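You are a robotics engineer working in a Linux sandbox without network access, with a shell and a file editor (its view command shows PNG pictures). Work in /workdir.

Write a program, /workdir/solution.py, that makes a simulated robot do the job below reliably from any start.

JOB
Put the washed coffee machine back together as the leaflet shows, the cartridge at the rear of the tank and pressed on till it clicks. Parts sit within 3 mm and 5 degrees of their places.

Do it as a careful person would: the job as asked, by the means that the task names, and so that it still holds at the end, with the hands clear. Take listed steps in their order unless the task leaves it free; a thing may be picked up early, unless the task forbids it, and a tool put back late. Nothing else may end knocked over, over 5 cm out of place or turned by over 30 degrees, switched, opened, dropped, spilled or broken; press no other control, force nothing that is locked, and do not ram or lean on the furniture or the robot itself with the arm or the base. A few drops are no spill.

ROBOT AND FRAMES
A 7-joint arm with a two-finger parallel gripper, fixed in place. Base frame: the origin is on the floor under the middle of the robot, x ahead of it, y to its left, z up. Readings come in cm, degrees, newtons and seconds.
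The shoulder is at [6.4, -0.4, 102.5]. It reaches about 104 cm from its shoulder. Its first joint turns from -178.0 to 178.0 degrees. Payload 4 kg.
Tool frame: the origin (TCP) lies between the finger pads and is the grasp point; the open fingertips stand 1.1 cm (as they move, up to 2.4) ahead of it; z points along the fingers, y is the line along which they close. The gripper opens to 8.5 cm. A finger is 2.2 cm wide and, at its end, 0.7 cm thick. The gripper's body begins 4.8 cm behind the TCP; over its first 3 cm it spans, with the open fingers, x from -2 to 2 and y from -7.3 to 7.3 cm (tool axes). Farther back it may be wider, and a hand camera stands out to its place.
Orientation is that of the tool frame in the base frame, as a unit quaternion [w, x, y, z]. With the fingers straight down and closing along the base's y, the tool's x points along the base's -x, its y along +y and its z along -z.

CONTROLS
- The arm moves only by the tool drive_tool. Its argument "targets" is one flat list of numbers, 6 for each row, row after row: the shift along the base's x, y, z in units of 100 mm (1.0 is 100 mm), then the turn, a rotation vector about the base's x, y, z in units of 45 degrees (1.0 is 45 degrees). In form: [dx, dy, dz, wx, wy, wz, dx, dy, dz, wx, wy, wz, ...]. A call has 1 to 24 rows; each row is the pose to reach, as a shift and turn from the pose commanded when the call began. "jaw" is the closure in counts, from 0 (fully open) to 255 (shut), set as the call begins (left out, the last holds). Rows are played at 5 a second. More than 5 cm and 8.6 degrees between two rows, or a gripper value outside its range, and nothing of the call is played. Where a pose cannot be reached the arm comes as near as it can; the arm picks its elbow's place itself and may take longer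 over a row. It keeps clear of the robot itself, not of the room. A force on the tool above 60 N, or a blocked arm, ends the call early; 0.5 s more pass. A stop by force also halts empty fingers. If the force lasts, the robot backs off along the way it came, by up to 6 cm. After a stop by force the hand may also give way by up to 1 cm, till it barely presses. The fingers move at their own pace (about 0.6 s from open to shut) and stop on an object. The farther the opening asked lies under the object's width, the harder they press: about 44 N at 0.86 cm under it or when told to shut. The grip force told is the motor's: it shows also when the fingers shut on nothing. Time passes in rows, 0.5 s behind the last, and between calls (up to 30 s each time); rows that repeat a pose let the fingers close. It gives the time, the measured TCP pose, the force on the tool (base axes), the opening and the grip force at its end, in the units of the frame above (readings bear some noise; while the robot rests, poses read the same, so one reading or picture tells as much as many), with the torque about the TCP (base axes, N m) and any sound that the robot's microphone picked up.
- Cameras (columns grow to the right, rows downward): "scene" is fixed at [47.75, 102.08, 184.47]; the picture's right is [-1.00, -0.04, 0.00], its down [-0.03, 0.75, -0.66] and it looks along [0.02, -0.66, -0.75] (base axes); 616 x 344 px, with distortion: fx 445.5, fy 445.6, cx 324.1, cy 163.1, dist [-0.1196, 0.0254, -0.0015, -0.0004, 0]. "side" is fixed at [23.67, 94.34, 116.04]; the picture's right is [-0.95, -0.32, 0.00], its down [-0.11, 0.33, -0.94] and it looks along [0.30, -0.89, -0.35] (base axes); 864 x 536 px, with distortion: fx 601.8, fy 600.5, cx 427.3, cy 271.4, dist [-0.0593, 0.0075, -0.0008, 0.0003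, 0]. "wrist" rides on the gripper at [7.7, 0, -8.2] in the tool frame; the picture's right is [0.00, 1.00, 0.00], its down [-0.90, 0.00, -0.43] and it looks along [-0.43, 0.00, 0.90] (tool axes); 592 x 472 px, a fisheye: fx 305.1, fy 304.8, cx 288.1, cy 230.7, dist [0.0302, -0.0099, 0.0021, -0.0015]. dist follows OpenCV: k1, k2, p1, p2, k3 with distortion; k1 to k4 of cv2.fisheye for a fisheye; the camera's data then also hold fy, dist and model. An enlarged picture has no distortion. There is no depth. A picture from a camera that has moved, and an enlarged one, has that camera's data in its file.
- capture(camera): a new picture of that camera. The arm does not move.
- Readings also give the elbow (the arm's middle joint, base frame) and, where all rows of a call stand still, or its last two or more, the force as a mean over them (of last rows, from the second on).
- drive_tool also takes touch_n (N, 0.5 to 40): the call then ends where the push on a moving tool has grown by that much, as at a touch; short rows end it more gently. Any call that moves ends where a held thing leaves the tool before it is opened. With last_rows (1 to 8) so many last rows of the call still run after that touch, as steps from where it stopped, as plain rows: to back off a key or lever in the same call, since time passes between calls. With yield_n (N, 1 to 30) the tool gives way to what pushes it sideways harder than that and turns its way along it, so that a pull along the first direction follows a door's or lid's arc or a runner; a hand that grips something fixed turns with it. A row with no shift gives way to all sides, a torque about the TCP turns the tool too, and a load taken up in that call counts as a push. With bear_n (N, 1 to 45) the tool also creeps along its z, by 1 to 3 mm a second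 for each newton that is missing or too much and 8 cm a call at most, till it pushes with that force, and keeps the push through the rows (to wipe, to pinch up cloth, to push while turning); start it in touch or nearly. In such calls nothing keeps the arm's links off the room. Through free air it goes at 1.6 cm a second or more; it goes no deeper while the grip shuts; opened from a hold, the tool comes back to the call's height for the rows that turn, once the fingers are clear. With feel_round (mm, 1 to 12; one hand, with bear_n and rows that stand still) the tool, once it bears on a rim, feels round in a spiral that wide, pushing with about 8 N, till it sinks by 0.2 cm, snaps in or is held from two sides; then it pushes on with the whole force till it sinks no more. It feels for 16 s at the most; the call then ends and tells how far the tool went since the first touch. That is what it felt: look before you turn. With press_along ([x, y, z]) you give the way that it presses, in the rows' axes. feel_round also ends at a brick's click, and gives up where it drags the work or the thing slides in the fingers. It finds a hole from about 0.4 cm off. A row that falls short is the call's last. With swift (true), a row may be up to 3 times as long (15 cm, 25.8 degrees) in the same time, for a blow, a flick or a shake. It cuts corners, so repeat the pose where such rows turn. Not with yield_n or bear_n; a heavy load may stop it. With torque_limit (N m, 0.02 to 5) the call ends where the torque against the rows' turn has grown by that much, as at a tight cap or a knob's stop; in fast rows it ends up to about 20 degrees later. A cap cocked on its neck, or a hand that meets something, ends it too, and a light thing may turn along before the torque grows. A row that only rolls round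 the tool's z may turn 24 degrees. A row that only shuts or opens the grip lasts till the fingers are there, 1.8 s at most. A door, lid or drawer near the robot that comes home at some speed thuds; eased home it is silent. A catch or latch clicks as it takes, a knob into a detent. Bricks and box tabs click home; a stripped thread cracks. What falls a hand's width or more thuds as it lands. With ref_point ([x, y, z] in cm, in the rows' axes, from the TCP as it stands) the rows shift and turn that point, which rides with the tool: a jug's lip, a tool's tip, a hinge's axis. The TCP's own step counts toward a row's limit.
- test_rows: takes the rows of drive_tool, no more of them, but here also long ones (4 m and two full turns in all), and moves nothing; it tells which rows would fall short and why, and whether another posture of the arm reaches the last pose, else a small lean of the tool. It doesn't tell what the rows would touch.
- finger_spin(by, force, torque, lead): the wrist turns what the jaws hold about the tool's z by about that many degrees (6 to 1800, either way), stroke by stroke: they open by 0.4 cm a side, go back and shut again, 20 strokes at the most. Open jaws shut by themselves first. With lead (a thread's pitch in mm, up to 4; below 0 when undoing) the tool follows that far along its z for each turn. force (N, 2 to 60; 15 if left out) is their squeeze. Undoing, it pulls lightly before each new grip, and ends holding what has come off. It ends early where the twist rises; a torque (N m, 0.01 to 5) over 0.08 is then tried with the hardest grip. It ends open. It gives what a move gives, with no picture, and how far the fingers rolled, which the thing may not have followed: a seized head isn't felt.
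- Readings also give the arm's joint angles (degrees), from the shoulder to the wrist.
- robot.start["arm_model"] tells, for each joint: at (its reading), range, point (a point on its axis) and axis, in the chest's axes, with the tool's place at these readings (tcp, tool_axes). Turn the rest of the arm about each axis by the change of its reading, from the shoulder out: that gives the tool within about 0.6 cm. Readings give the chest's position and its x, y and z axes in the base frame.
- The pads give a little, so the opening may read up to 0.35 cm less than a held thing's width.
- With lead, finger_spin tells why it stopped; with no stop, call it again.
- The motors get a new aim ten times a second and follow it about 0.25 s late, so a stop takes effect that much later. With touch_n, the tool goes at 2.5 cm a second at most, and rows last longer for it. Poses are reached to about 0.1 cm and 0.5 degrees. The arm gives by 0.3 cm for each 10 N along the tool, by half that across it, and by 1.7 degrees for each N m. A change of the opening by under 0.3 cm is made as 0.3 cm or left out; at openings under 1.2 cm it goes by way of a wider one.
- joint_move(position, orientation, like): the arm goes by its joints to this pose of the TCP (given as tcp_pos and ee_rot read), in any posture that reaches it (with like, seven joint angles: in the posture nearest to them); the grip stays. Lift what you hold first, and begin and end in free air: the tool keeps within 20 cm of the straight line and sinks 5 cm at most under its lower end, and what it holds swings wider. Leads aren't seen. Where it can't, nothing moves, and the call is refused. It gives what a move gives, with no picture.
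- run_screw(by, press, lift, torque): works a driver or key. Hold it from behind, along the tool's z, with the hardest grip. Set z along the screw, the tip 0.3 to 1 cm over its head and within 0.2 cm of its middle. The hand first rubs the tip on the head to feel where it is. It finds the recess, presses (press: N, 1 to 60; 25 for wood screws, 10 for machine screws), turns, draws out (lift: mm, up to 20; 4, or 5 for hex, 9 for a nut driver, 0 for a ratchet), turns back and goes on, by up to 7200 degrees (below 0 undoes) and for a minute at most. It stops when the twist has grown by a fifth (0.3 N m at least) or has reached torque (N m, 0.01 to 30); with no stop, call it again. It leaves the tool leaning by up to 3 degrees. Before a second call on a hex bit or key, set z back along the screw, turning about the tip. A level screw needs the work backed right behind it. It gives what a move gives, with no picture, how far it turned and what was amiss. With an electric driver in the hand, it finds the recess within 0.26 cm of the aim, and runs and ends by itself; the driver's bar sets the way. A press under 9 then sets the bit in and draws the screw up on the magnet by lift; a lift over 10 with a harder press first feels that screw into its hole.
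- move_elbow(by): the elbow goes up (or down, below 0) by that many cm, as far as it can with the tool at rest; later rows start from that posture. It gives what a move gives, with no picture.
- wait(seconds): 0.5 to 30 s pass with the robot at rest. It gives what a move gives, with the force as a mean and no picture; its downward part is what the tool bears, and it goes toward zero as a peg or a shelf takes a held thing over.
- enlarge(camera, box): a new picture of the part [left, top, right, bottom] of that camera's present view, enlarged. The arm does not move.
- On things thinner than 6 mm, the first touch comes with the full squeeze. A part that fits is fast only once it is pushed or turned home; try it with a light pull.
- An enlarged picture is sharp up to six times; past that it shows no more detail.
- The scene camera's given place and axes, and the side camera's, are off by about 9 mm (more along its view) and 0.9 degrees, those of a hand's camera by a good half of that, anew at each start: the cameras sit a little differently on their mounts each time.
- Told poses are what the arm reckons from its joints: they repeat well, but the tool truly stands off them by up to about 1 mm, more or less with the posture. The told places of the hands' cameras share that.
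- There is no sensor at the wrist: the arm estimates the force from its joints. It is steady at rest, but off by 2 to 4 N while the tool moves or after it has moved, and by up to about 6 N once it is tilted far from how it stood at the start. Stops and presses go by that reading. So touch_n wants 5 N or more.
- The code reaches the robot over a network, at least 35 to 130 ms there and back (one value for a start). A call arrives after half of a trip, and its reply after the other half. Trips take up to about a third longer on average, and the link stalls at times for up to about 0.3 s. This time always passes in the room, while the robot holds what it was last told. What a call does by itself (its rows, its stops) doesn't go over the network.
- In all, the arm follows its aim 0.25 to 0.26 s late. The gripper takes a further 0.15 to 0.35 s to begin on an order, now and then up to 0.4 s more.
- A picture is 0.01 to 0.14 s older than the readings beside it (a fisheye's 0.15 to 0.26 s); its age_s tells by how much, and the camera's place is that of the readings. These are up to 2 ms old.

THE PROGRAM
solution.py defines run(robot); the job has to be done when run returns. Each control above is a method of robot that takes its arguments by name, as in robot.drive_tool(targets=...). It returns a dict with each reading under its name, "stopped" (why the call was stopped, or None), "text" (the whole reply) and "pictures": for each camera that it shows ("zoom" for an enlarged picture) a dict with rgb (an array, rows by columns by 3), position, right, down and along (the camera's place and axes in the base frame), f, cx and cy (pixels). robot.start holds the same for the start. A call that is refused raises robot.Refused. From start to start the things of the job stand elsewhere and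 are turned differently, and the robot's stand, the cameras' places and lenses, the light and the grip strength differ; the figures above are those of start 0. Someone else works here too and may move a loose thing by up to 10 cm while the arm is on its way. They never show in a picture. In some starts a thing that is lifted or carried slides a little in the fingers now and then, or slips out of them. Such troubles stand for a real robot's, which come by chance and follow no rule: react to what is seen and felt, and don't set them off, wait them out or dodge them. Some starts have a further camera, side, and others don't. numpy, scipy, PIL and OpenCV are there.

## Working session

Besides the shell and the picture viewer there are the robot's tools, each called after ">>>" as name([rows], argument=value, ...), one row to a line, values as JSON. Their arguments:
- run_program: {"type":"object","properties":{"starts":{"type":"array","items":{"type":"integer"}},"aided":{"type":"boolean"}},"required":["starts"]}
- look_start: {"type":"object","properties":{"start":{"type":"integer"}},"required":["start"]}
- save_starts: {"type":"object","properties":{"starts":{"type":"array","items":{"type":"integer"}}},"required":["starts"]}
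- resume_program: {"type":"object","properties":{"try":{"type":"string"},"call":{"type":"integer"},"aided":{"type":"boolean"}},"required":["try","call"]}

Start 0 reads:
time_s: 0.0
tcp_pos: [35.49, 29.17, 110.68]
ee_rot: [0.0, 0.0, 1.0, 0.0]
contact_force: [0.0, 0.0, 0.0]
wrist_torque: [0.0, 0.0, 0.0]
gripper_width: 8.51
grip_force: 0.0
joint angles: [44.6, 13.9, 0.1, 79.2, 0.0, 86.9, 135.6]
elbow: [13.6, 6.7, 143.3]
chest position: [-0.01, 0.0, 102.48]
chest axes: [[1.0, 0.0, 0.0], [0.0, 1.0, 0.0], [0.0, 0.0, 1.0]]
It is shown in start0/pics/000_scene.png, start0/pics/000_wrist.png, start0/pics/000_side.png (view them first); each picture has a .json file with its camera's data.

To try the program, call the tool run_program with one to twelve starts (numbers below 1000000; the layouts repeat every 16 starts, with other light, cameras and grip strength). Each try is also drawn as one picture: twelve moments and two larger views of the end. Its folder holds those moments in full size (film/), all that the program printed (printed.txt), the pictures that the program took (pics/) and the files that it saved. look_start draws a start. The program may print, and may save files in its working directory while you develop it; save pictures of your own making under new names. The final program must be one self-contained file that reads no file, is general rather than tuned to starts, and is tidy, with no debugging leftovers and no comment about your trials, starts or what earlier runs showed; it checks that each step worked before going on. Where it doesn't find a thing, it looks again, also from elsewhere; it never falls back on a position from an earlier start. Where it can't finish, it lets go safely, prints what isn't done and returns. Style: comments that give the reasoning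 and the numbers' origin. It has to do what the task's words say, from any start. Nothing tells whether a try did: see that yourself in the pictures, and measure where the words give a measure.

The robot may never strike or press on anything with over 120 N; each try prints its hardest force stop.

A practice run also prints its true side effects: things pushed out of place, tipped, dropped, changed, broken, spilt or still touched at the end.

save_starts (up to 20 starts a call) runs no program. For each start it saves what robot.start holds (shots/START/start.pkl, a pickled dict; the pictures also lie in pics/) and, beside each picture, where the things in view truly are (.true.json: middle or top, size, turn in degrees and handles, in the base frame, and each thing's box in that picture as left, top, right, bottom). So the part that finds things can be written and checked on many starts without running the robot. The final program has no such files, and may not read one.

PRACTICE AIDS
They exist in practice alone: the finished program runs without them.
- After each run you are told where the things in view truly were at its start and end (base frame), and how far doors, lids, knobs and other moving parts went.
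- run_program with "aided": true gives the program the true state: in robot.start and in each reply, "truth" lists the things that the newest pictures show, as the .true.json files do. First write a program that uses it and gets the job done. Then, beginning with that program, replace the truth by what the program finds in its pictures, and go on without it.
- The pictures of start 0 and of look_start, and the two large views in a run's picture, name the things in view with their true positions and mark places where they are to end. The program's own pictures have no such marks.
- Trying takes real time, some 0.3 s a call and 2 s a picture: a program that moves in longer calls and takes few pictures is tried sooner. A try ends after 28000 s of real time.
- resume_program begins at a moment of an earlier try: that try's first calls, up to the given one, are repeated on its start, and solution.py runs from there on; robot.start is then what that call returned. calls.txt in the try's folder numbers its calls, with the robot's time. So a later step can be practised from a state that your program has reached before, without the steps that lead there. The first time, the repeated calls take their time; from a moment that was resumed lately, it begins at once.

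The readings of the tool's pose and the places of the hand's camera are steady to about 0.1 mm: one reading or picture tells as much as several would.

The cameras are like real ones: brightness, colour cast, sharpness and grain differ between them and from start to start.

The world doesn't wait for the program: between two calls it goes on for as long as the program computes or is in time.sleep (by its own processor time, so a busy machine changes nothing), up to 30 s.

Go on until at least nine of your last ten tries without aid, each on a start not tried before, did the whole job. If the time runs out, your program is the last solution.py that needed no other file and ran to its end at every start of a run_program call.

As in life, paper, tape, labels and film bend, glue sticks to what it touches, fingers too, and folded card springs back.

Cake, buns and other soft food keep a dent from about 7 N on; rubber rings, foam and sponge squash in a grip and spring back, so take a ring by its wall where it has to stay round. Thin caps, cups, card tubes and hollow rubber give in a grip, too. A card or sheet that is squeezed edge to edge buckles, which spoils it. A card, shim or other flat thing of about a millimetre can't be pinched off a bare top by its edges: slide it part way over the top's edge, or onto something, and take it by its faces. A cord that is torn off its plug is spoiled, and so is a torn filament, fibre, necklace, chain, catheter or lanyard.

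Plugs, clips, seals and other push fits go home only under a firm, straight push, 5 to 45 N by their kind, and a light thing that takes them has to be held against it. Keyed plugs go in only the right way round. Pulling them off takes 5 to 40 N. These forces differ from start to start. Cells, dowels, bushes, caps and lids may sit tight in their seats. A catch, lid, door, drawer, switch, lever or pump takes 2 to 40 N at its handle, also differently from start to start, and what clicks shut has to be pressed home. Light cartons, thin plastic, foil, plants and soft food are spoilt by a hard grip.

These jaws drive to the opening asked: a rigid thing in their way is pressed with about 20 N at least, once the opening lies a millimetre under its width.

```bash
cd /workdir; ls -laR . | head -50; cat start0/pics/*.json; nproc; free -g; python3 -c "import cv2, scipy, numpy; print(cv2.__version__, scipy.__version__, numpy.__version__)"; pip list 2>/dev/null
```

```text
.:
total 16
drwxr-xr-x  4 agent agent 4096 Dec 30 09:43 .
drwxr-xr-x 22 root  root  4096 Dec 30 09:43 ..
drwxr-xr-x  2 agent agent 4096 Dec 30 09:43 pics
drwxr-xr-x  3 agent agent 4096 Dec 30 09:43 start0

./pics:
total 8
drwxr-xr-x 2 agent agent 4096 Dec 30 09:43 .
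drwxr-xr-x 4 agent agent 4096 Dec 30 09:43 ..

./start0:
total 12
drwxr-xr-x 3 agent agent 4096 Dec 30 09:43 .
drwxr-xr-x 4 agent agent 4096 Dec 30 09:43 ..
drwxr-xr-x 2 agent agent 4096 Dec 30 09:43 pics

./start0/pics:
total 1240
drwxr-xr-x 2 agent agent   4096 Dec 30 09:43 .
drwxr-xr-x 3 agent agent   4096 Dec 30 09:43 ..
-rw-r--r-- 1 agent agent    278 Jan  1  1970 000_scene.json
-rw-r--r-- 1 agent agent 267742 Jan  1  1970 000_scene.png
-rw-r--r-- 1 agent agent    275 Jan  1  1970 000_side.json
-rw-r--r-- 1 agent agent 527647 Jan  1  1970 000_side.png
-rw-r--r-- 1 agent agent    271 Jan  1  1970 000_wrist.json
-rw-r--r-- 1 agent agent 447062 Jan  1  1970 000_wrist.png
{"position": [47.75, 102.08, 184.47], "right": [-0.9993, -0.0366, 0.0], "down": [-0.0275, 0.7507, -0.6601], "along": [0.0242, -0.6596, -0.7512], "f": 445.5, "cx": 324.1, "cy": 163.1, "fy": 445.6, "dist": [-0.1196, 0.0254, -0.0015, -0.0004, 0], "model": "radial", "age_s": 0.016}{"position": [23.67, 94.34, 116.04], "right": [-0.9471, -0.3208, 0.0], "down": [-0.1109, 0.3274, -0.9383], "along": [0.301, -0.8887, -0.3457], "f": 601.8, "cx": 427.3, "cy": 271.4, "fy": 600.5, "dist": [-0.0593, 0.0075, -0.0008, 0.0003, 0], "model": "radial", "age_s": 0.027}{"position": [27.75, 29.25, 118.8], "right": [-0.0012, 1.0, -0.0007], "down": [0.9027, 0.0014, 0.4304], "along": [0.4304, -0.0002, -0.9027], "f": 305.1, "cx": 288.1, "cy": 230.7, "fy": 304.8, "dist": [0.0302, -0.0099, 0.0021, -0.0015], "model": "fisheye", "age_s": 0.244}2
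               total        used        free      shared  buff/cache   available
Mem:               3           0           3           0           0           3
Swap:              0           0           0
4.12.0 1.16.1 2.3.5
```

View /workdir/start0/pics/000_scene.png

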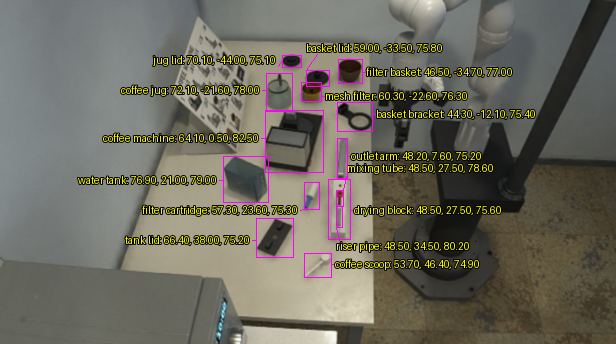

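View /workdir/start0/pics/000_wrist.png

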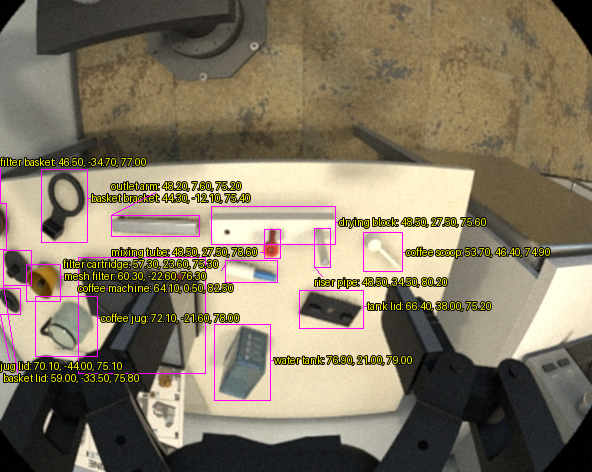

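View /workdir/start0/pics/000_side.png

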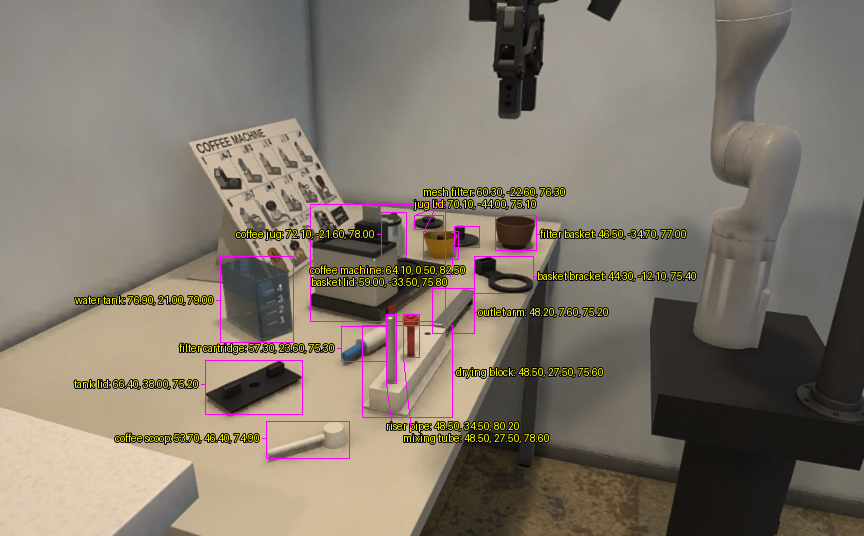

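>>> save_starts(starts=[0,1,2,3,4,5,6,7,8,9,10,11,12,13,14,15])

```text
shots/0: start.pkl, pics/000_scene.true.json, pics/000_wrist.true.json, pics/000_side.true.json
shots/1: start.pkl, pics/000_scene.true.json, pics/000_wrist.true.json, pics/000_side.true.json
shots/2: start.pkl, pics/000_scene.true.json, pics/000_wrist.true.json, pics/000_side.true.json
shots/3: start.pkl, pics/000_scene.true.json, pics/000_wrist.true.json, pics/000_side.true.json
shots/4: start.pkl, pics/000_scene.true.json, pics/000_wrist.true.json, pics/000_side.true.json
shots/5: start.pkl, pics/000_scene.true.json, pics/000_wrist.true.json, pics/000_side.true.json
shots/6: start.pkl, pics/000_scene.true.json, pics/000_wrist.true.json, pics/000_side.true.json
shots/7: start.pkl, pics/000_scene.true.json, pics/000_wrist.true.json, pics/000_side.true.json
shots/8: start.pkl, pics/000_scene.true.json, pics/000_wrist.true.json, pics/000_side.true.json
shots/9: start.pkl, pics/000_scene.true.json, pics/000_wrist.true.json, pics/000_side.true.json
shots/10: start.pkl, pics/000_scene.true.json, pics/000_wrist.true.json, pics/000_side.true.json
shots/11: start.pkl, pics/000_scene.true.json, pics/000_wrist.true.json, pics/000_side.true.json
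shots/12: start.pkl, pics/000_scene.true.json, pics/000_wrist.true.json, pics/000_side.true.json
shots/13: start.pkl, pics/000_scene.true.json, pics/000_wrist.true.json, pics/000_side.true.json
shots/14: start.pkl, pics/000_scene.true.json, pics/000_wrist.true.json, pics/000_side.true.json
shots/15: start.pkl, pics/000_scene.true.json, pics/000_wrist.true.json, pics/000_side.true.json
```

```bash
cd /workdir; ls -R shots/0; cat shots/0/pics/000_scene.true.json; echo; python3 -c "
import pickle
d=pickle.load(open('shots/0/start.pkl','rb'))
for k,v in d.items():
    if k=='pictures':
        for c,p in v.items(): print(c,{kk:(vv if kk!='rgb' else vv.shape) for kk,vv in p.items()})
    else: print(k,v)
"
```

```text
shots/0:
pics
start.pkl

shots/0/pics:
000_scene.json
000_scene.png
000_scene.true.json
000_side.json
000_side.png
000_side.true.json
000_wrist.json
000_wrist.png
000_wrist.true.json
{"time_s": 0.0, "things": [{"name": "coffee machine", "centre": [64.1, 0.5, 82.5], "size": [25.0, 14.0, 17.0], "yaw": -98.0, "tilt": 0, "foot_top_z": [74.0, 91.0], "box": [265, 110, 323, 172]}, {"name": "water tank", "centre": [76.9, 21.0, 79.0], "size": [5.8, 11.0, 10.0], "yaw": -115.0, "tilt": 0, "foot_top_z": [74.0, 84.0], "box": [223, 156, 268, 202]}, {"name": "riser pipe", "centre": [48.5, 34.5, 80.2], "size": [1.2, 1.2, 11.7], "yaw": -90.0, "tilt": 0, "foot_top_z": [74.4, 86.1], "box": [336, 206, 342, 227]}, {"name": "tank lid", "centre": [66.4, 38.0, 75.2], "size": [5.8, 11.0, 2.5], "yaw": -22.0, "tilt": 0, "foot_top_z": [74.0, 76.5], "box": [256, 218, 293, 257]}, {"name": "coffee jug", "centre": [72.1, -21.6, 78.0], "size": [13.1, 9.2, 8.0], "yaw": -87.0, "tilt": 0, "foot_top_z": [74.0, 82.0], "box": [266, 73, 292, 111]}, {"name": "jug lid", "centre": [70.1, -44.0, 75.1],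 "size": [7.6, 7.4, 2.2], "yaw": -160.0, "tilt": 0, "foot_top_z": [74.0, 76.2], "box": [282, 55, 301, 67]}, {"name": "mixing tube", "centre": [48.5, 27.5, 78.6], "size": [2.2, 2.1, 8.5], "yaw": -90.0, "tilt": 0, "foot_top_z": [74.4, 82.9], "box": [336, 190, 343, 206]}, {"name": "basket bracket", "centre": [44.3, -12.1, 75.4], "size": [13.4, 8.6, 2.8], "yaw": 141.0, "tilt": 0, "foot_top_z": [74.0, 76.8], "box": [337, 102, 372, 131]}, {"name": "filter basket", "centre": [46.5, -34.7, 77.0], "size": [9.0, 9.0, 6.0], "yaw": 117.0, "tilt": 0, "foot_top_z": [74.0, 80.0], "box": [338, 59, 362, 83]}, {"name": "mesh filter", "centre": [60.3, -22.6, 76.3], "size": [7.3, 7.3, 4.7], "yaw": 79.0, "tilt": 0, "foot_top_z": [74.0, 78.7], "box": [301, 82, 321, 101]}, {"name": "basket lid", "centre": [59.0, -33.5, 75.8], "size": [9.2, 9.2, 3.7], "yaw": -90.0, "tilt": 0, "foot_top_z": [74.0, 77.7], "box": [306, 70, 329, 86]}, {"name": "outlet arm", "centre": [48.2, 7.6, 75.2], "size": [15.7, 2.2, 2.4], "yaw": 88.0, "tilt": 0, "foot_top_z": [74.0, 76.4], "box": [337, 138, 347, 178]}, {"name": "coffee scoop", "centre": [53.7, 46.4, 74.9], "size": [3.2, 1.8, 9.3], "yaw": -43.0, "tilt": 90, "foot_top_z": [74.0, 75.8], "box": [304, 253, 331, 277]}, {"name": "filter cartridge", "centre": [57.3, 23.6, 75.3], "size": [2.6, 2.6, 8.7], "yaw": 75.0, "tilt": 90, "foot_top_z": [74.0, 76.6], "box": [304, 182, 319, 209]}, {"name": "drying block", "centre": [48.5, 27.5, 75.6], "size": [19.0, 6.0, 3.2], "yaw": -90.0, "tilt": 0, "foot_top_z": [74.0, 77.2], "box": [328, 179, 350, 239]}]}
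stopped None
text time_s: 0.0
tcp_pos: [35.49, 29.17, 110.68]
ee_rot: [0.0, 0.0, 1.0, 0.0]
contact_force: [0.0, 0.0, 0.0]
wrist_torque: [0.0, 0.0, 0.0]
gripper_width: 8.51
grip_force: 0.0
joint angles: [44.6, 13.9, 0.1, 79.2, 0.0, 86.9, 135.6]
elbow: [13.6, 6.7, 143.3]
chest position: [-0.01, 0.0, 102.48]
chest axes: [[1.0, 0.0, 0.0], [0.0, 1.0, 0.0], [0.0, 0.0, 1.0]]
time_s 0.0
tcp_pos [35.49, 29.17, 110.68]
ee_rot [0.0, 0.0, 1.0, 0.0]
contact_force [0.0, 0.0, 0.0]
wrist_torque [0.0, 0.0, 0.0]
gripper_width 8.51
grip_force 0.0
joint angles [44.6, 13.9, 0.1, 79.2, 0.0, 86.9, 135.6]
elbow [13.6, 6.7, 143.3]
chest position [-0.01, 0.0, 102.48]
chest axes [[1.0, 0.0, 0.0], [0.0, 1.0, 0.0], [0.0, 0.0, 1.0]]
scene {'position': array([ 47.75, 102.08, 184.47]), 'right': array([-0.9993, -0.0366,  0.    ]), 'down': array([-0.0275,  0.7507, -0.6601]), 'along': array([ 0.0242, -0.6596, -0.7512]), 'f': 445.5, 'cx': 324.1, 'cy': 163.1, 'fy': 445.6, 'dist': array([-0.1196,  0.0254, -0.0015, -0.0004,  0.    ]), 'model': 'radial', 'age_s': 0.016, 'rgb': (344, 616, 3)}
wrist {'position': array([ 27.75,  29.25, 118.8 ]), 'right': array([-1.2e-03,  1.0e+00, -7.0e-04]), 'down': array([0.9027, 0.0014, 0.4304]), 'along': array([ 4.304e-01, -2.000e-04, -9.027e-01]), 'f': 305.1, 'cx': 288.1, 'cy': 230.7, 'fy': 304.8, 'dist': array([ 0.0302, -0.0099,  0.0021, -0.0015]), 'model': 'fisheye', 'age_s': 0.244, 'rgb': (472, 592, 3)}
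side {'position': array([ 23.67,  94.34, 116.04]), 'right': array([-0.9471, -0.3208,  0.    ]), 'down': array([-0.1109,  0.3274, -0.9383]), 'along': array([ 0.301 , -0.8887, -0.3457]), 'f': 601.8, 'cx': 427.3, 'cy': 271.4, 'fy': 600.5, 'dist': array([-0.0593,  0.0075, -0.0008,  0.0003,  0.    ]), 'model': 'radial', 'age_s': 0.027, 'rgb': (536, 864, 3)}
arm_model {'at': [44.55, 13.92, 0.11, 79.19, -0.05, 86.92, 135.59], 'range': [[-175.0, 175.0], [-126.0, 126.0], [-175.0, 175.0], [2.0, 145.0], [-175.0, 175.0], [-117.0, 117.0], [-175.0, 175.0]], 'point': [[6.0, 0.0, -12.84], [6.38, -0.38, 0.0], [10.43, 2.71, 20.42], [13.59, 6.72, 40.84], [28.01, 21.75, 39.71], [35.55, 29.16, 39.13], [35.52, 29.18, 22.39]], 'axis': [[0.0, 0.0, 1.0], [-0.7015, 0.7126, 0.0], [-0.1714, -0.1688, -0.9706], [-0.7002, 0.714, -0.0005], [-0.7129, -0.6991, 0.0543], [-0.7001, 0.714, 0.0004], [0.0006, 0.0001, 1.0]], 'slides': [False, False, False, False, False, False, False], 'tcp': [35.51, 29.17, 8.18], 'tool_axes': [[-1.0, -0.0005, 0.0006], [-0.0005, 1.0, -0.0001], [-0.0006, -0.0001, -1.0]]}
```

```bash
cd /workdir; cat > dump.py <<'E'
import json,pickle,glob
for s in range(16):
    d=pickle.load(open(f'shots/{s}/start.pkl','rb'))
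    T={}
    for f in glob.glob(f'shots/{s}/pics/*.true.json'):
        for t in json.load(open(f))['things']: T[t['name']]=t
    print('=====',s,d['tcp_pos'],d['ee_rot'],d['chest position'],d['arm_model']['point'][1],{c:[round(float(x),1) for x in p['position']] for c,p in d['pictures'].items()})
    for n,t in T.items(): print('  ',n,t['centre'],t['size'],t['yaw'],t['tilt'],t['foot_top_z'], {k:v for k,v in t.items() if k not in ('name','centre','size','yaw','tilt','foot_top_z','box')} or '')
E
python3 dump.py | head -140
```

```text
===== 0 [35.49, 29.17, 110.68] [0.0, 0.0, 1.0, 0.0] [-0.01, 0.0, 102.48] [6.38, -0.38, 0.0] {'scene': [47.8, 102.1, 184.5], 'wrist': [27.8, 29.2, 118.8], 'side': [23.7, 94.3, 116.0]}
   coffee machine [64.1, 0.5, 82.5] [25.0, 14.0, 17.0] -98.0 0 [74.0, 91.0] 
   water tank [76.9, 21.0, 79.0] [5.8, 11.0, 10.0] -115.0 0 [74.0, 84.0] 
   riser pipe [48.5, 34.5, 80.2] [1.2, 1.2, 11.7] -90.0 0 [74.4, 86.1] 
   tank lid [66.4, 38.0, 75.2] [5.8, 11.0, 2.5] -22.0 0 [74.0, 76.5] 
   coffee jug [72.1, -21.6, 78.0] [13.1, 9.2, 8.0] -87.0 0 [74.0, 82.0] 
   jug lid [70.1, -44.0, 75.1] [7.6, 7.4, 2.2] -160.0 0 [74.0, 76.2] 
   mixing tube [48.5, 27.5, 78.6] [2.2, 2.1, 8.5] -90.0 0 [74.4, 82.9] 
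   basket bracket [44.3, -12.1, 75.4] [13.4, 8.6, 2.8] 141.0 0 [74.0, 76.8] 
   filter basket [46.5, -34.7, 77.0] [9.0, 9.0, 6.0] 117.0 0 [74.0, 80.0] 
   mesh filter [60.3, -22.6, 76.3] [7.3, 7.3, 4.7] 79.0 0 [74.0, 78.7] 
   basket lid [59.0, -33.5, 75.8] [9.2, 9.2, 3.7] -90.0 0 [74.0, 77.7] 
   outlet arm [48.2, 7.6, 75.2] [15.7, 2.2, 2.4] 88.0 0 [74.0, 76.4] 
   coffee scoop [53.7, 46.4, 74.9] [3.2, 1.8, 9.3] -43.0 90 [74.0, 75.8] 
   filter cartridge [57.3, 23.6, 75.3] [2.6, 2.6, 8.7] 75.0 90 [74.0, 76.6] 
   drying block [48.5, 27.5, 75.6] [19.0, 6.0, 3.2] -90.0 0 [74.0, 77.2] 
===== 1 [52.6, -1.61, 104.39] [0.0, 0.0, 1.0, 0.001] [-0.02, -0.0, 102.48] [6.38, 0.38, 0.0] {'scene': [19.2, 71.3, 149.4], 'wrist': [45.0, -1.6, 112.5], 'side': [-63.0, 178.4, 152.3]}
   coffee machine [68.8, 2.3, 82.5] [25.0, 14.0, 17.0] -96.0 0 [74.0, 91.0] 
   water tank [67.3, 22.6, 79.0] [5.8, 11.0, 10.0] -90.0 0 [74.0, 84.0] 
   riser pipe [53.5, 34.5, 80.2] [1.2, 1.2, 11.7] -90.0 0 [74.4, 86.1] 
   tank lid [81.0, 28.3, 75.2] [5.8, 11.0, 2.5] 31.0 0 [74.0, 76.5] 
   coffee jug [74.2, -25.2, 78.0] [13.1, 9.2, 8.0] -87.0 0 [74.0, 82.0] 
   jug lid [74.7, -41.6, 75.1] [7.6, 7.4, 2.2] -76.0 0 [74.0, 76.2] 
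   mixing tube [53.5, 27.5, 78.6] [2.2, 2.1, 8.5] -90.0 0 [74.4, 82.9] 
   basket bracket [50.4, -11.5, 75.4] [13.4, 8.6, 2.8] 165.0 0 [74.0, 76.8] 
   filter basket [50.9, -25.0, 77.0] [9.0, 9.0, 6.0] -78.0 0 [74.0, 80.0] 
   mesh filter [63.7, -18.9, 76.3] [7.3, 7.3, 4.7] -89.0 0 [74.0, 78.7] 
   basket lid [55.7, -39.3, 75.8] [9.2, 9.2, 3.7] 5.0 0 [74.0, 77.7] 
   outlet arm [53.9, 4.6, 75.2] [15.7, 2.2, 2.4] 107.0 0 [74.0, 76.4] 
   coffee scoop [57.6, 35.6, 74.9] [3.2, 1.8, 9.3] 17.0 90 [74.0, 75.8] 
   filter cartridge [62.8, 41.8, 75.3] [2.6, 2.6, 8.7] 93.0 90 [74.0, 76.6] 
   drying block [53.5, 27.5, 75.6] [19.0, 6.0, 3.2] -90.0 0 [74.0, 77.2] 
===== 2 [50.54, -9.71, 107.57] [0.001, -0.001, 1.0, 0.0] [0.0, -0.0, 102.48] [6.07, -0.53, 0.0] {'scene': [-25.6, 77.2, 175.8], 'wrist': [42.9, -9.8, 115.7], 'side': [-95.5, 151.5, 176.5]}
   coffee machine [55.3, 1.0, 82.5] [25.0, 14.0, 17.0] -75.0 0 [74.0, 91.0] 
   water tank [75.4, 14.0, 79.0] [5.8, 11.0, 10.0] -128.0 0 [74.0, 84.0] 
   riser pipe [46.8, 35.7, 80.2] [1.2, 1.2, 11.7] -102.0 0 [74.4, 86.1] 
   tank lid [70.0, 25.4, 75.2] [5.8, 11.0, 2.5] -94.0 0 [74.0, 76.5] 
   coffee jug [60.9, -26.1, 78.0] [13.1, 9.2, 8.0] -105.0 0 [74.0, 82.0] 
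   jug lid [63.7, -40.3, 75.1] [7.6, 7.4, 2.2] -98.0 0 [74.0, 76.2] 
   mixing tube [45.4, 28.8, 78.6] [2.2, 2.1, 8.5] -102.0 0 [74.4, 82.9] 
   basket bracket [38.0, -12.1, 75.4] [13.4, 8.6, 2.8] -90.0 0 [74.0, 76.8] 
   filter basket [36.0, -26.7, 77.0] [9.0, 9.0, 6.0] 63.0 0 [74.0, 80.0] 
   mesh filter [48.2, -21.9, 76.3] [7.3, 7.3, 4.7] -85.0 0 [74.0, 78.7] 
   basket lid [45.7, -44.0, 75.8] [9.2, 9.2, 3.7] 172.0 0 [74.0, 77.7] 
   outlet arm [37.3, 5.0, 75.2] [15.7, 2.2, 2.4] 130.0 0 [74.0, 76.4] 
   coffee scoop [33.7, 38.7, 74.9] [3.2, 1.8, 9.3] 60.0 90 [74.0, 75.8] 
   filter cartridge [52.8, 51.3, 75.3] [2.6, 2.6, 8.7] -121.0 90 [74.0, 76.6] 
   leaflet [82.5, -21.2, 87.3] [42.0, 19.3, 26.5] -86.0 0 [74.0, 100.5] 
===== 3 [42.9, 16.58, 108.02] [0.0, 0.0, 1.0, 0.0] [0.01, 0.0, 102.48] [6.01, -0.54, 0.0] {'scene': [-35.2, 43.7, 177.2], 'wrist': [35.1, 16.7, 116.1], 'side': [-27.3, 45.8, 113.1]}
   coffee machine [69.2, 29.6, 82.5] [25.0, 14.0, 17.0] -41.0 0 [74.0, 91.0] 
   water tank [58.2, 47.9, 79.0] [5.8, 11.0, 10.0] -60.0 0 [74.0, 84.0] 
   riser pipe [29.5, 34.4, 80.2] [1.2, 1.2, 11.7] -49.0 0 [74.4, 86.1] 
   tank lid [47.3, 55.0, 75.2] [5.8, 11.0, 2.5] -109.0 0 [74.0, 76.5] 
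   coffee jug [86.3, 11.6, 78.0] [13.1, 9.2, 8.0] -52.0 0 [74.0, 82.0] 
   jug lid [98.2, 5.9, 75.1] [7.6, 7.4, 2.2] 136.0 0 [74.0, 76.2] 
   mixing tube [34.2, 29.2, 78.6] [2.2, 2.1, 8.5] -49.0 0 [74.4, 82.9] 
   basket bracket [60.1, 4.7, 75.4] [13.4, 8.6, 2.8] -45.0 0 [74.0, 76.8] 
   filter basket [71.7, -7.2, 77.0] [9.0, 9.0, 6.0] -40.0 0 [74.0, 80.0] 
   mesh filter [67.1, 11.3, 76.3] [7.3, 7.3, 4.7] -46.0 0 [74.0, 78.7] 
   basket lid [88.8, -10.7, 75.8] [9.2, 9.2, 3.7] -68.0 0 [74.0, 77.7] 
   outlet arm [52.6, 21.8, 75.2] [15.7, 2.2, 2.4] -41.0 0 [74.0, 76.4] 
   coffee scoop [47.2, 11.9, 74.9] [3.2, 1.8, 9.3] -31.0 90 [74.0, 75.8] 
   filter cartridge [46.2, 39.3, 75.3] [2.6, 2.6, 8.7] 59.0 90 [74.0, 76.6] 
   drying block [34.2, 29.2, 75.6] [19.0, 6.0, 3.2] -49.0 0 [74.0, 77.2] 
===== 4 [46.07, 15.74, 106.72] [0.0, 0.0, 1.0, 0.0] [-0.02, -0.01, 102.48] [5.89, -0.53, 0.0] {'scene': [17.7, 94.0, 149.9], 'wrist': [38.2, 15.7, 114.9], 'side': [-42.2, 158.6, 137.9]}
   coffee machine [68.0, 15.0, 82.5] [25.0, 14.0, 17.0] -95.0 0 [74.0, 91.0] 
   water tank [66.5, 40.1, 79.0] [5.8, 11.0, 10.0] -86.0 0 [74.0, 84.0] 
   riser pipe [47.0, 47.5, 80.2] [1.2, 1.2, 11.7] -95.0 0 [74.4, 86.1] 
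   tank lid [67.2, 52.2, 75.2] [5.8, 11.0, 2.5] -22.0 0 [74.0, 76.5] 
   coffee jug [71.0, -6.5, 78.0] [13.1, 9.2, 8.0] -90.0 0 [74.0, 82.0] 
   jug lid [72.2, -24.0, 75.1] [7.6, 7.4, 2.2] 141.0 0 [74.0, 76.2] 
   mixing tube [46.4, 40.5, 78.6] [2.2, 2.1, 8.5] -95.0 0 [74.4, 82.9] 
   basket bracket [48.0, 1.4, 75.4] [13.4, 8.6, 2.8] -88.0 0 [74.0, 76.8] 
   filter basket [46.2, -16.9, 77.0] [9.0, 9.0, 6.0] -128.0 0 [74.0, 80.0] 
   mesh filter [58.5, -6.0, 76.3] [7.3, 7.3, 4.7] -103.0 0 [74.0, 78.7] 
   basket lid [59.5, -18.1, 75.8] [9.2, 9.2, 3.7] -81.0 0 [74.0, 77.7] 
   outlet arm [50.1, 18.6, 75.2] [15.7, 2.2, 2.4] -62.0 0 [74.0, 76.4] 
   coffee scoop [51.0, 46.5, 75.0] [3.2, 1.8, 9.3] -11.0 86 [73.5, 76.5] 
   filter cartridge [49.6, 62.5, 75.3] [2.6, 2.6, 8.7] 122.0 90 [74.0, 76.6] 
   drying block [46.4, 40.5, 75.6] [19.0, 6.0, 3.2] -95.0 0 [74.0, 77.2] 
===== 5 [42.61, 17.31, 112.56] [0.0, 0.0, 1.0, 0.0] [0.01, -0.02, 102.48] [5.98, -0.54, 0.0] {'scene': [-10.8, 48.9, 157.0], 'wrist': [35.0, 17.4, 120.7], 'side': [28.7, 85.3, 128.9]}
   coffee machine [54.5, 1.5, 82.5] [25.0, 14.0, 17.0] -90.0 0 [74.0, 91.0] 
   water tank [61.8, 20.2, 79.0] [5.8, 11.0, 10.0] 82.0 0 [74.0, 84.0] 
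   riser pipe [36.3, 34.7, 80.2] [1.2, 1.2, 11.7] -93.0 0 [74.4, 86.1] 
   tank lid [68.9, 32.3, 75.2] [5.8, 11.0, 2.5] 2.0 0 [74.0, 76.5] 
   coffee jug [62.4, -20.2, 78.0] [13.1, 9.2, 8.0] -93.0 0 [74.0, 82.0] 
   jug lid [62.5, -33.7, 75.1] [7.6, 7.4, 2.2] -101.0 0 [74.0, 76.2] 
   mixing tube [36.0, 27.7, 78.6] [2.2, 2.1, 8.5] -93.0 0 [74.4, 82.9] 
   basket bracket [41.3, -12.5, 75.4] [13.4, 8.6, 2.8] -87.0 0 [74.0, 76.8] 
   filter basket [37.2, -38.5, 77.0] [9.0, 9.0, 6.0] 11.0 0 [74.0, 80.0] 
   mesh filter [67.1, -47.3, 76.3] [7.3, 7.3, 4.7] -128.0 0 [74.0, 78.7] 
   basket lid [49.9, -28.6, 75.8] [9.2, 9.2, 3.7] -77.0 0 [74.0, 77.7] 
   outlet arm [37.9, 6.5, 75.2] [15.7, 2.2, 2.4] -15.0 0 [74.0, 76.4] 
   coffee scoop [66.6, 3.0, 74.9] [3.2, 1.8, 9.3] 23.0 90 [74.0, 75.8] 
   filter cartridge [46.9, 23.0, 75.3] [2.6, 2.6, 8.7] 79.0 90 [74.0, 76.6] 
   drying block [36.0, 27.7, 75.6] [19.0, 6.0, 3.2] -93.0 0 [74.0, 77.2] 
===== 6 [45.95, -2.58, 104.4] [0.0, -0.001, 1.0, -0.001] [0.0, 0.01, 102.48] [6.44, 0.31, 0.0] {'scene': [33.5, 52.0, 167.9], 'wrist': [38.2, -2.5, 112.5], 'side': [-8.9, 100.3, 136.6]}
   coffee machine [67.3, 10.4, 82.5] [25.0, 14.0, 17.0] 92.0 0 [74.0, 91.0] 
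   water tank [83.9, 12.6, 79.0] [5.8, 11.0, 10.0] -13.0 0 [74.0, 84.0] 
   riser pipe [49.9, 41.8, 80.2] [1.2, 1.2, 11.7] -96.0 0 [74.4, 86.1] 
   tank lid [86.4, 30.0, 75.2] [5.8, 11.0, 2.5] -83.0 0 [74.0, 76.5] 
   coffee jug [75.8, -11.3, 78.0] [13.1, 9.2, 8.0] -78.0 0 [74.0, 82.0] 
   jug lid [67.5, -42.5, 75.1] [7.6, 7.4, 2.2] -105.0 0 [74.0, 76.2] 
   mixing tube [49.2, 34.8, 78.6] [2.2, 2.1, 8.5] -96.0 0 [74.4, 82.9] 
   basket bracket [54.0, -11.6, 75.4] [13.4, 8.6, 2.8] -92.0 0 [74.0, 76.8] 
   filter basket [49.6, -31.3, 77.0] [9.0, 9.0, 6.0] 144.0 0 [74.0, 80.0] 
   mesh filter [64.2, -9.7, 76.3] [7.3, 7.3, 4.7] 85.0 0 [74.0, 78.7] 
   basket lid [67.5, -25.7, 75.8] [9.2, 9.2, 3.7] 170.0 0 [74.0, 77.7] 
   outlet arm [51.5, 10.4, 75.2] [15.7, 2.2, 2.4] -134.0 0 [74.0, 76.4] 
   coffee scoop [54.0, 20.8, 74.9] [3.2, 1.8, 9.3] -62.0 90 [74.0, 75.8] 
   filter cartridge [64.7, 35.7, 75.3] [2.6, 2.6, 8.7] 75.0 90 [74.0, 76.6] 
===== 7 [43.38, 32.8, 105.43] [0.0, 0.0, 1.0, 0.0] [-0.02, 0.01, 102.48] [6.35, -0.41, 0.0] {'scene': [-48.5, 53.7, 190.9], 'wrist': [35.5, 32.8, 113.6], 'side': [-65.4, 95.7, 143.3]}
   coffee machine [50.3, 38.7, 82.5] [25.0, 14.0, 17.0] -34.0 0 [74.0, 91.0] 
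   water tank [40.1, 59.4, 79.0] [5.8, 11.0, 10.0] -155.0 0 [74.0, 84.0] 
   riser pipe [15.1, 52.1, 80.2] [1.2, 1.2, 11.7] -46.0 0 [74.4, 86.1] 
   tank lid [27.6, 74.7, 75.2] [5.8, 11.0, 2.5] 67.0 0 [74.0, 76.5] 
   coffee jug [75.7, 29.1, 78.0] [13.1, 9.2, 8.0] -43.0 0 [74.0, 82.0] 
   jug lid [87.2, 16.7, 75.1] [7.6, 7.4, 2.2] 92.0 0 [74.0, 76.2] 
   mixing tube [20.0, 47.0, 78.6] [2.2, 2.1, 8.5] -46.0 0 [74.4, 82.9] 
   basket bracket [47.7, 16.2, 75.4] [13.4, 8.6, 2.8] -49.0 0 [74.0, 76.8] 
   filter basket [57.8, 2.3, 77.0] [9.0, 9.0, 6.0] 85.0 0 [74.0, 80.0] 
   mesh filter [64.9, 22.6, 76.3] [7.3, 7.3, 4.7] 127.0 0 [74.0, 78.7] 
   basket lid [74.7, 7.5, 75.8] [9.2, 9.2, 3.7] -110.0 0 [74.0, 77.7] 
   outlet arm [31.0, 27.3, 75.2] [15.7, 2.2, 2.4] 137.0 0 [74.0, 76.4] 
   coffee scoop [33.8, 31.9, 74.9] [3.2, 1.8, 9.3] -133.0 90 [74.0, 75.8] 
   filter cartridge [21.9, 58.7, 75.3] [2.6, 2.6, 8.7] -112.0 90 [74.0, 76.6] 
   drying block [20.0, 47.0, 75.6] [19.0, 6.0, 3.2] -46.0 0 [74.0, 77.2] 
===== 8 [45.53, 6.44, 110.43] [0.0, 0.0, 1.0, 0.0] [-0.01, 0.01, 102.49] [5.71, -0.45, 0.0] {'scene': [75.5, 55.6, 173.8], 'wrist': [37.8, 6.3, 118.6], 'side': [-16.5, 66.7, 126.2]}
   coffee machine [61.1, 0.8, 82.5] [25.0, 14.0, 17.0] -74.0 0 [74.0, 91.0] 
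   water tank [59.5, 23.9, 79.0] [5.8, 11.0, 10.0] -176.0 0 [74.0, 84.0] 
   riser pipe [44.8, 22.8, 80.2] [1.2, 1.2, 11.7] -85.0 0 [74.4, 86.1] 
   tank lid [75.7, 34.5, 75.2] [5.8, 11.0, 2.5] -146.0 0 [74.0, 76.5] 
   coffee jug [65.9, -22.5, 78.0] [13.1, 9.2, 8.0] -94.0 0 [74.0, 82.0] 
   jug lid [66.0, -35.0, 75.1] [7.6, 7.4, 2.2] -90.0 0 [74.0, 76.2] 
   mixing tube [45.4, 15.9, 78.6] [2.2, 2.1, 8.5] -85.0 0 [74.4, 82.9] 
   basket bracket [42.3, -3.2, 75.4] [13.4, 8.6, 2.8] -91.0 0 [74.0, 76.8] 
   filter basket [38.8, -26.5, 77.0] [9.0, 9.0, 6.0] 29.0 0 [74.0, 80.0] 
   mesh filter [61.4, -49.7, 76.3] [7.3, 7.3, 4.7] 155.0 0 [74.0, 78.7] 
   basket lid [53.1, -37.1, 75.8] [9.2, 9.2, 3.7] -68.0 0 [74.0, 77.7] 
   outlet arm [51.2, 44.0, 75.2] [15.7, 2.2, 2.4] 120.0 0 [74.0, 76.4] Exception ignored on flushing sys.stdout:
BrokenPipeError: [Errno 32] Broken pipe
```

```bash
cd /workdir; mkdir -p tmp; python3 -c "
import pickle,numpy as np,cv2
from PIL import Image
for cam,sc in (('scene',1),('wrist',1),('side',0.7)):
  for h in range(2):
    ims=[]
    for s in range(8*h,8*h+8):
        d=pickle.load(open(f'shots/{s}/start.pkl','rb'))
        im=d['pictures'][cam]['rgb']
        im=cv2.resize(im,(600,400) if cam!='wrist' else (592,472),interpolation=cv2.INTER_AREA)
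        ims.append(im)
    ims.append(ims[0]*0)
    Image.fromarray(np.vstack([np.hstack(ims[i*3:i*3+3]) for i in range(3)])).save(f'tmp/{cam}{h}.png')
"
```

```text
(no output)
```

```bash
cd /workdir; python3 dump.py | tail -n +141 | awk '{print}' | sed -E 's/\[[0-9.]+, [0-9.]+, [0-9.]+\] (-?[0-9.]+) /\1 /' | cut -c1-200
```

```text
   coffee scoop [38.9, 39.9, 74.9] 151.0 90 [74.0, 75.8] 
   filter cartridge [40.4, 33.2, 75.3] -104.0 90 [74.0, 76.6] 
   drying block [45.4, 15.9, 75.6] -85.0 0 [74.0, 77.2] 
===== 9 [45.97, -2.38, 109.85] [0.001, -0.001, 1.0, 0.001] [-0.0, 0.01, 102.48] [6.44, 0.3, 0.0] {'scene': [14.6, 40.9, 173.8], 'wrist': [38.4, -2.5, 117.9], 'side': [-15.4, 148.1, 148.6]}
   coffee machine [64.0, 2.1, 82.5] -80.0 0 [74.0, 91.0] 
   water tank [63.4, 24.7, 79.0] 97.0 0 [74.0, 84.0] 
   riser pipe [51.1, 34.0, 80.2] -89.0 0 [74.4, 86.1] 
   tank lid [62.8, 35.5, 75.2] -61.0 0 [74.0, 76.5] 
   coffee jug [72.3, -24.5, 78.0] 74.0 0 [74.0, 82.0] 
   jug lid [52.4, -46.1, 75.1] -46.0 0 [74.0, 76.2] 
   mixing tube [51.2, 27.0, 78.6] -89.0 0 [74.4, 82.9] 
   basket bracket [47.6, -12.8, 75.4] -91.0 0 [74.0, 76.8] 
   filter basket [46.1, -28.9, 77.0] -10.0 0 [74.0, 80.0] 
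   mesh filter [48.2, 7.4, 76.3] 147.0 0 [74.0, 78.7] 
   basket lid [59.3, -30.9, 75.8] 94.0 0 [74.0, 77.7] 
   outlet arm [42.8, 36.7, 75.2] 92.0 0 [74.0, 76.4] 
   coffee scoop [76.3, 25.1, 74.9] 96.0 90 [74.0, 75.8] 
   filter cartridge [61.1, 47.0, 75.3] -154.0 90 [74.0, 76.6] 
===== 10 [44.73, 10.63, 112.59] [0.0, -0.002, 1.0, 0.0] [0.0, -0.0, 102.49] [5.75, -0.47, 0.0] {'scene': [9.6, 87.2, 187.7], 'wrist': [37.1, 10.4, 120.7], 'side': [-7.1, 78.9, 113.7]}
   coffee machine [59.4, -6.3, 82.5] -92.0 0 [74.0, 91.0] 
   water tank [59.0, 15.4, 79.0] -98.0 0 [74.0, 84.0] 
   riser pipe [42.6, 33.8, 80.2] -98.0 0 [74.4, 86.1] 
   tank lid [72.1, 31.0, 75.2] 95.0 0 [74.0, 76.5] 
   coffee jug [63.6, -32.6, 78.0] -172.0 0 [74.0, 82.0] 
   jug lid [66.9, -45.8, 75.1] -67.0 0 [74.0, 76.2] 
   mixing tube [41.7, 26.9, 78.6] -98.0 0 [74.4, 82.9] 
   basket bracket [40.5, -17.8, 75.4] -147.0 0 [74.0, 76.8] 
   filter basket [44.6, -32.5, 77.0] -70.0 0 [74.0, 80.0] 
   mesh filter [42.3, 1.2, 76.3] -84.0 0 [74.0, 78.7] 
   basket lid [52.9, -45.1, 75.8] -96.0 0 [74.0, 77.7] 
   outlet arm [75.8, 15.7, 75.2] 81.0 0 [74.0, 76.4] 
   coffee scoop [49.8, 13.2, 74.9] -3.0 90 [74.0, 75.8] 
   filter cartridge [65.9, 40.6, 75.3] -52.0 90 [74.0, 76.6] 
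   drying block [41.7, 26.9, 75.6] -98.0 0 [74.0, 77.2] 
===== 11 [43.07, 16.19, 103.37] [0.001, 0.0, 1.0, 0.0] [-0.01, 0.02, 102.48] [5.96, -0.54, 0.0] {'scene': [-29.9, 72.8, 143.6], 'wrist': [35.4, 16.3, 111.5], 'side': [-82.4, 26.0, 132.1]}
   coffee machine [55.3, 41.6, 82.5] -49.0 0 [74.0, 91.0] 
   water tank [39.2, 52.9, 79.0] 149.0 0 [74.0, 84.0] 
   riser pipe [18.0, 51.6, 80.2] -40.0 0 [74.4, 86.1] 
   tank lid [35.5, 70.0, 75.2] -26.0 0 [74.0, 76.5] 
   coffee jug [77.2, 29.6, 78.0] -69.0 0 [74.0, 82.0] 
   jug lid [84.6, 13.1, 75.1] 99.0 0 [74.0, 76.2] 
   mixing tube [23.3, 47.1, 78.6] -40.0 0 [74.4, 82.9] 
   basket bracket [47.3, 18.2, 75.4] -47.0 0 [74.0, 76.8] 
   filter basket [59.3, 4.7, 77.0] -75.0 0 [74.0, 80.0] 
   mesh filter [63.8, 20.8, 76.3] -63.0 0 [74.0, 78.7] 
   basket lid [73.8, -4.2, 75.8] -175.0 0 [74.0, 77.7] 
   outlet arm [36.6, 30.7, 75.2] -171.0 0 [74.0, 76.4] 
   coffee scoop [6.9, 58.1, 74.9] 58.0 90 [74.0, 75.8] 
   filter cartridge [15.4, 66.5, 75.3] -176.0 90 [74.0, 76.6] 
===== 12 [32.65, 32.39, 108.15] [0.0, -0.001, 1.0, 0.0] [0.01, 0.0, 102.47] [6.39, -0.37, 0.0] {'scene': [29.0, 65.8, 172.0], 'wrist': [24.9, 32.5, 116.3], 'side': [-21.4, 154.3, 154.7]}
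   coffee machine [67.9, 17.8, 82.5] -89.0 0 [74.0, 91.0] 
   water tank [74.8, 36.7, 79.0] -98.0 0 [74.0, 84.0] 
   riser pipe [50.2, 52.2, 80.2] -85.0 0 [74.4, 86.1] 
   tank lid [65.5, 57.1, 75.2] 8.0 0 [74.0, 76.5] 
   coffee jug [76.6, -3.3, 78.0] 8.0 0 [74.0, 82.0] 
   jug lid [65.5, -34.3, 75.1] -176.0 0 [74.0, 76.2] 
   mixing tube [50.9, 45.2, 78.6] -85.0 0 [74.4, 82.9] 
   basket bracket [51.9, -0.4, 75.4] -91.0 0 [74.0, 76.8] 
   filter basket [52.3, -19.1, 77.0] 108.0 0 [74.0, 80.0] 
   mesh filter [63.0, -0.4, 76.3] -95.0 0 [74.0, 78.7] 
   basket lid [72.4, -16.9, 75.8] -99.0 0 [74.0, 77.7] 
   outlet arm [51.7, 23.2, 75.2] -140.0 0 [74.0, 76.4] 
   coffee scoop [48.4, 35.6, 75.1] -166.0 86 [73.5, 76.6] 
   filter cartridge [62.0, 42.1, 75.3] 67.0 90 [74.0, 76.6] 
   drying block [50.9, 45.2, 75.6] -85.0 0 [74.0, 77.2] 
===== 13 [46.53, 28.14, 101.74] [0.001, 0.0, 1.0, 0.001] [-0.01, 0.01, 102.47] [6.24, -0.48, 0.0] {'scene': [22.6, -45.3, 176.9], 'wrist': [38.7, 28.0, 109.8], 'side': [-25.8, 143.3, 154.5]}
   coffee machine [67.3, 0.5, 82.5] -91.0 0 [74.0, 91.0] 
   water tank [66.3, 19.5, 79.0] -74.0 0 [74.0, 84.0] 
   riser pipe [49.3, 29.8, 80.2] -81.0 0 [74.4, 86.1] 
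   tank lid [53.2, 3.8, 75.2] 150.0 0 [74.0, 76.5] 
   coffee jug [79.6, -21.8, 78.0] 171.0 0 [74.0, 82.0] 
   jug lid [76.7, -43.4, 75.1] 121.0 0 [74.0, 76.2] 
   mixing tube [50.3, 22.9, 78.6] -81.0 0 [74.4, 82.9] 
   basket bracket [52.4, -11.7, 75.4] -92.0 0 [74.0, 76.8] 
   filter basket [52.9, -26.2, 77.0] -81.0 0 [74.0, 80.0] 
   mesh filter [64.2, -22.4, 76.3] -95.0 0 [74.0, 78.7] 
   basket lid [62.1, -42.0, 75.8] -143.0 0 [74.0, 77.7] 
   outlet arm [78.1, 26.6, 75.2] 112.0 0 [74.0, 76.4] 
   coffee scoop [79.3, 7.9, 74.9] -45.0 90 [74.0, 75.8] 
   filter cartridge [60.4, 46.3, 75.3] -41.0 90 [74.0, 76.6] 
   drying block [50.3, 22.9, 75.6] -81.0 0 [74.0, 77.2] 
===== 14 [32.35, 37.15, 101.63] [0.0, 0.0, 1.0, 0.0] [0.0, -0.0, 102.49] [6.42, -0.34, 0.0] {'scene': [20.6, -48.8, 171.3], 'wrist': [24.8, 37.1, 109.7], 'side': [29.5, 119.8, 144.2]}
   coffee machine [68.9, -3.2, 82.5] -88.0 0 [74.0, 91.0] 
   water tank [71.7, 20.4, 79.0] 69.0 0 [74.0, 84.0] 
   riser pipe [60.5, 30.1, 80.2] -93.0 0 [74.4, 86.1] 
   tank lid [56.7, 43.0, 75.2] 159.0 0 [74.0, 76.5] 
   coffee jug [77.4, -27.1, 78.0] 20.0 0 [74.0, 82.0] 
   jug lid [79.6, -43.4, 75.1] -172.0 0 [74.0, 76.2] 
   mixing tube [60.1, 23.1, 78.6] -93.0 0 [74.4, 82.9] 
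   basket bracket [52.6, -10.9, 75.4] -76.0 0 [74.0, 76.8] 
   filter basket [50.3, -37.6, 77.0] -121.0 0 [74.0, 80.0] 
   mesh filter [62.3, -24.7, 76.3] -82.0 0 [74.0, 78.7] 
   basket lid [63.5, -45.7, 75.8] 175.0 0 [74.0, 77.7] 
   outlet arm [80.1, 5.1, 75.2] -93.0 0 [74.0, 76.4] 
   coffee scoop [47.8, 7.1, 74.9] 28.0 90 [74.0, 75.8] 
   filter cartridge [48.5, 19.5, 75.3] -24.0 90 [74.0, 76.6] 
   drying block [60.1, 23.1, 75.6] -93.0 0 [74.0, 77.2] 
===== 15 [34.11, 31.13, 110.03] [0.0, -0.001, 1.0, 0.0] [0.01, -0.01, 102.48] [6.4, -0.36, 0.0] {'scene': [91.0, 85.0, 148.9], 'wrist': [26.5, 30.9, 118.2], 'side': [8.6, 89.3, 123.2]}
   coffee machine [79.1, 17.0, 82.5] -1.0 0 [74.0, 91.0] 
   water tank [65.7, 32.5, 79.0] -149.0 0 [74.0, 84.0] 
   riser pipe [50.7, 38.3, 80.2] -95.0 0 [74.4, 86.1] 
   tank lid [71.3, 50.3, 75.2] -40.0 0 [74.0, 76.5] 
   coffee jug [70.8, -20.9, 78.0] -67.0 0 [74.0, 82.0] 
   jug lid [74.4, -40.6, 75.1] -56.0 0 [74.0, 76.2] 
   mixing tube [50.1, 31.3, 78.6] -95.0 0 [74.4, 82.9] 
   basket bracket [65.5, -0.7, 75.4] 20.0 0 [74.0, 76.8] 
   filter basket [43.8, -12.1, 77.0] 35.0 0 [74.0, 80.0] 
   mesh filter [57.5, -15.0, 76.3] -103.0 0 [74.0, 78.7] 
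   basket lid [52.7, -38.3, 75.8] 56.0 0 [74.0, 77.7] 
   outlet arm [53.5, 8.3, 75.2] -98.0 0 [74.0, 76.4] 
   coffee scoop [40.4, 20.0, 74.9] -49.0 90 [74.0, 75.8] 
   filter cartridge [56.1, 51.5, 75.3] 101.0 90 [74.0, 76.6] 
   drying block [50.1, 31.3, 75.6] -95.0 0 [74.0, 77.2] 
```

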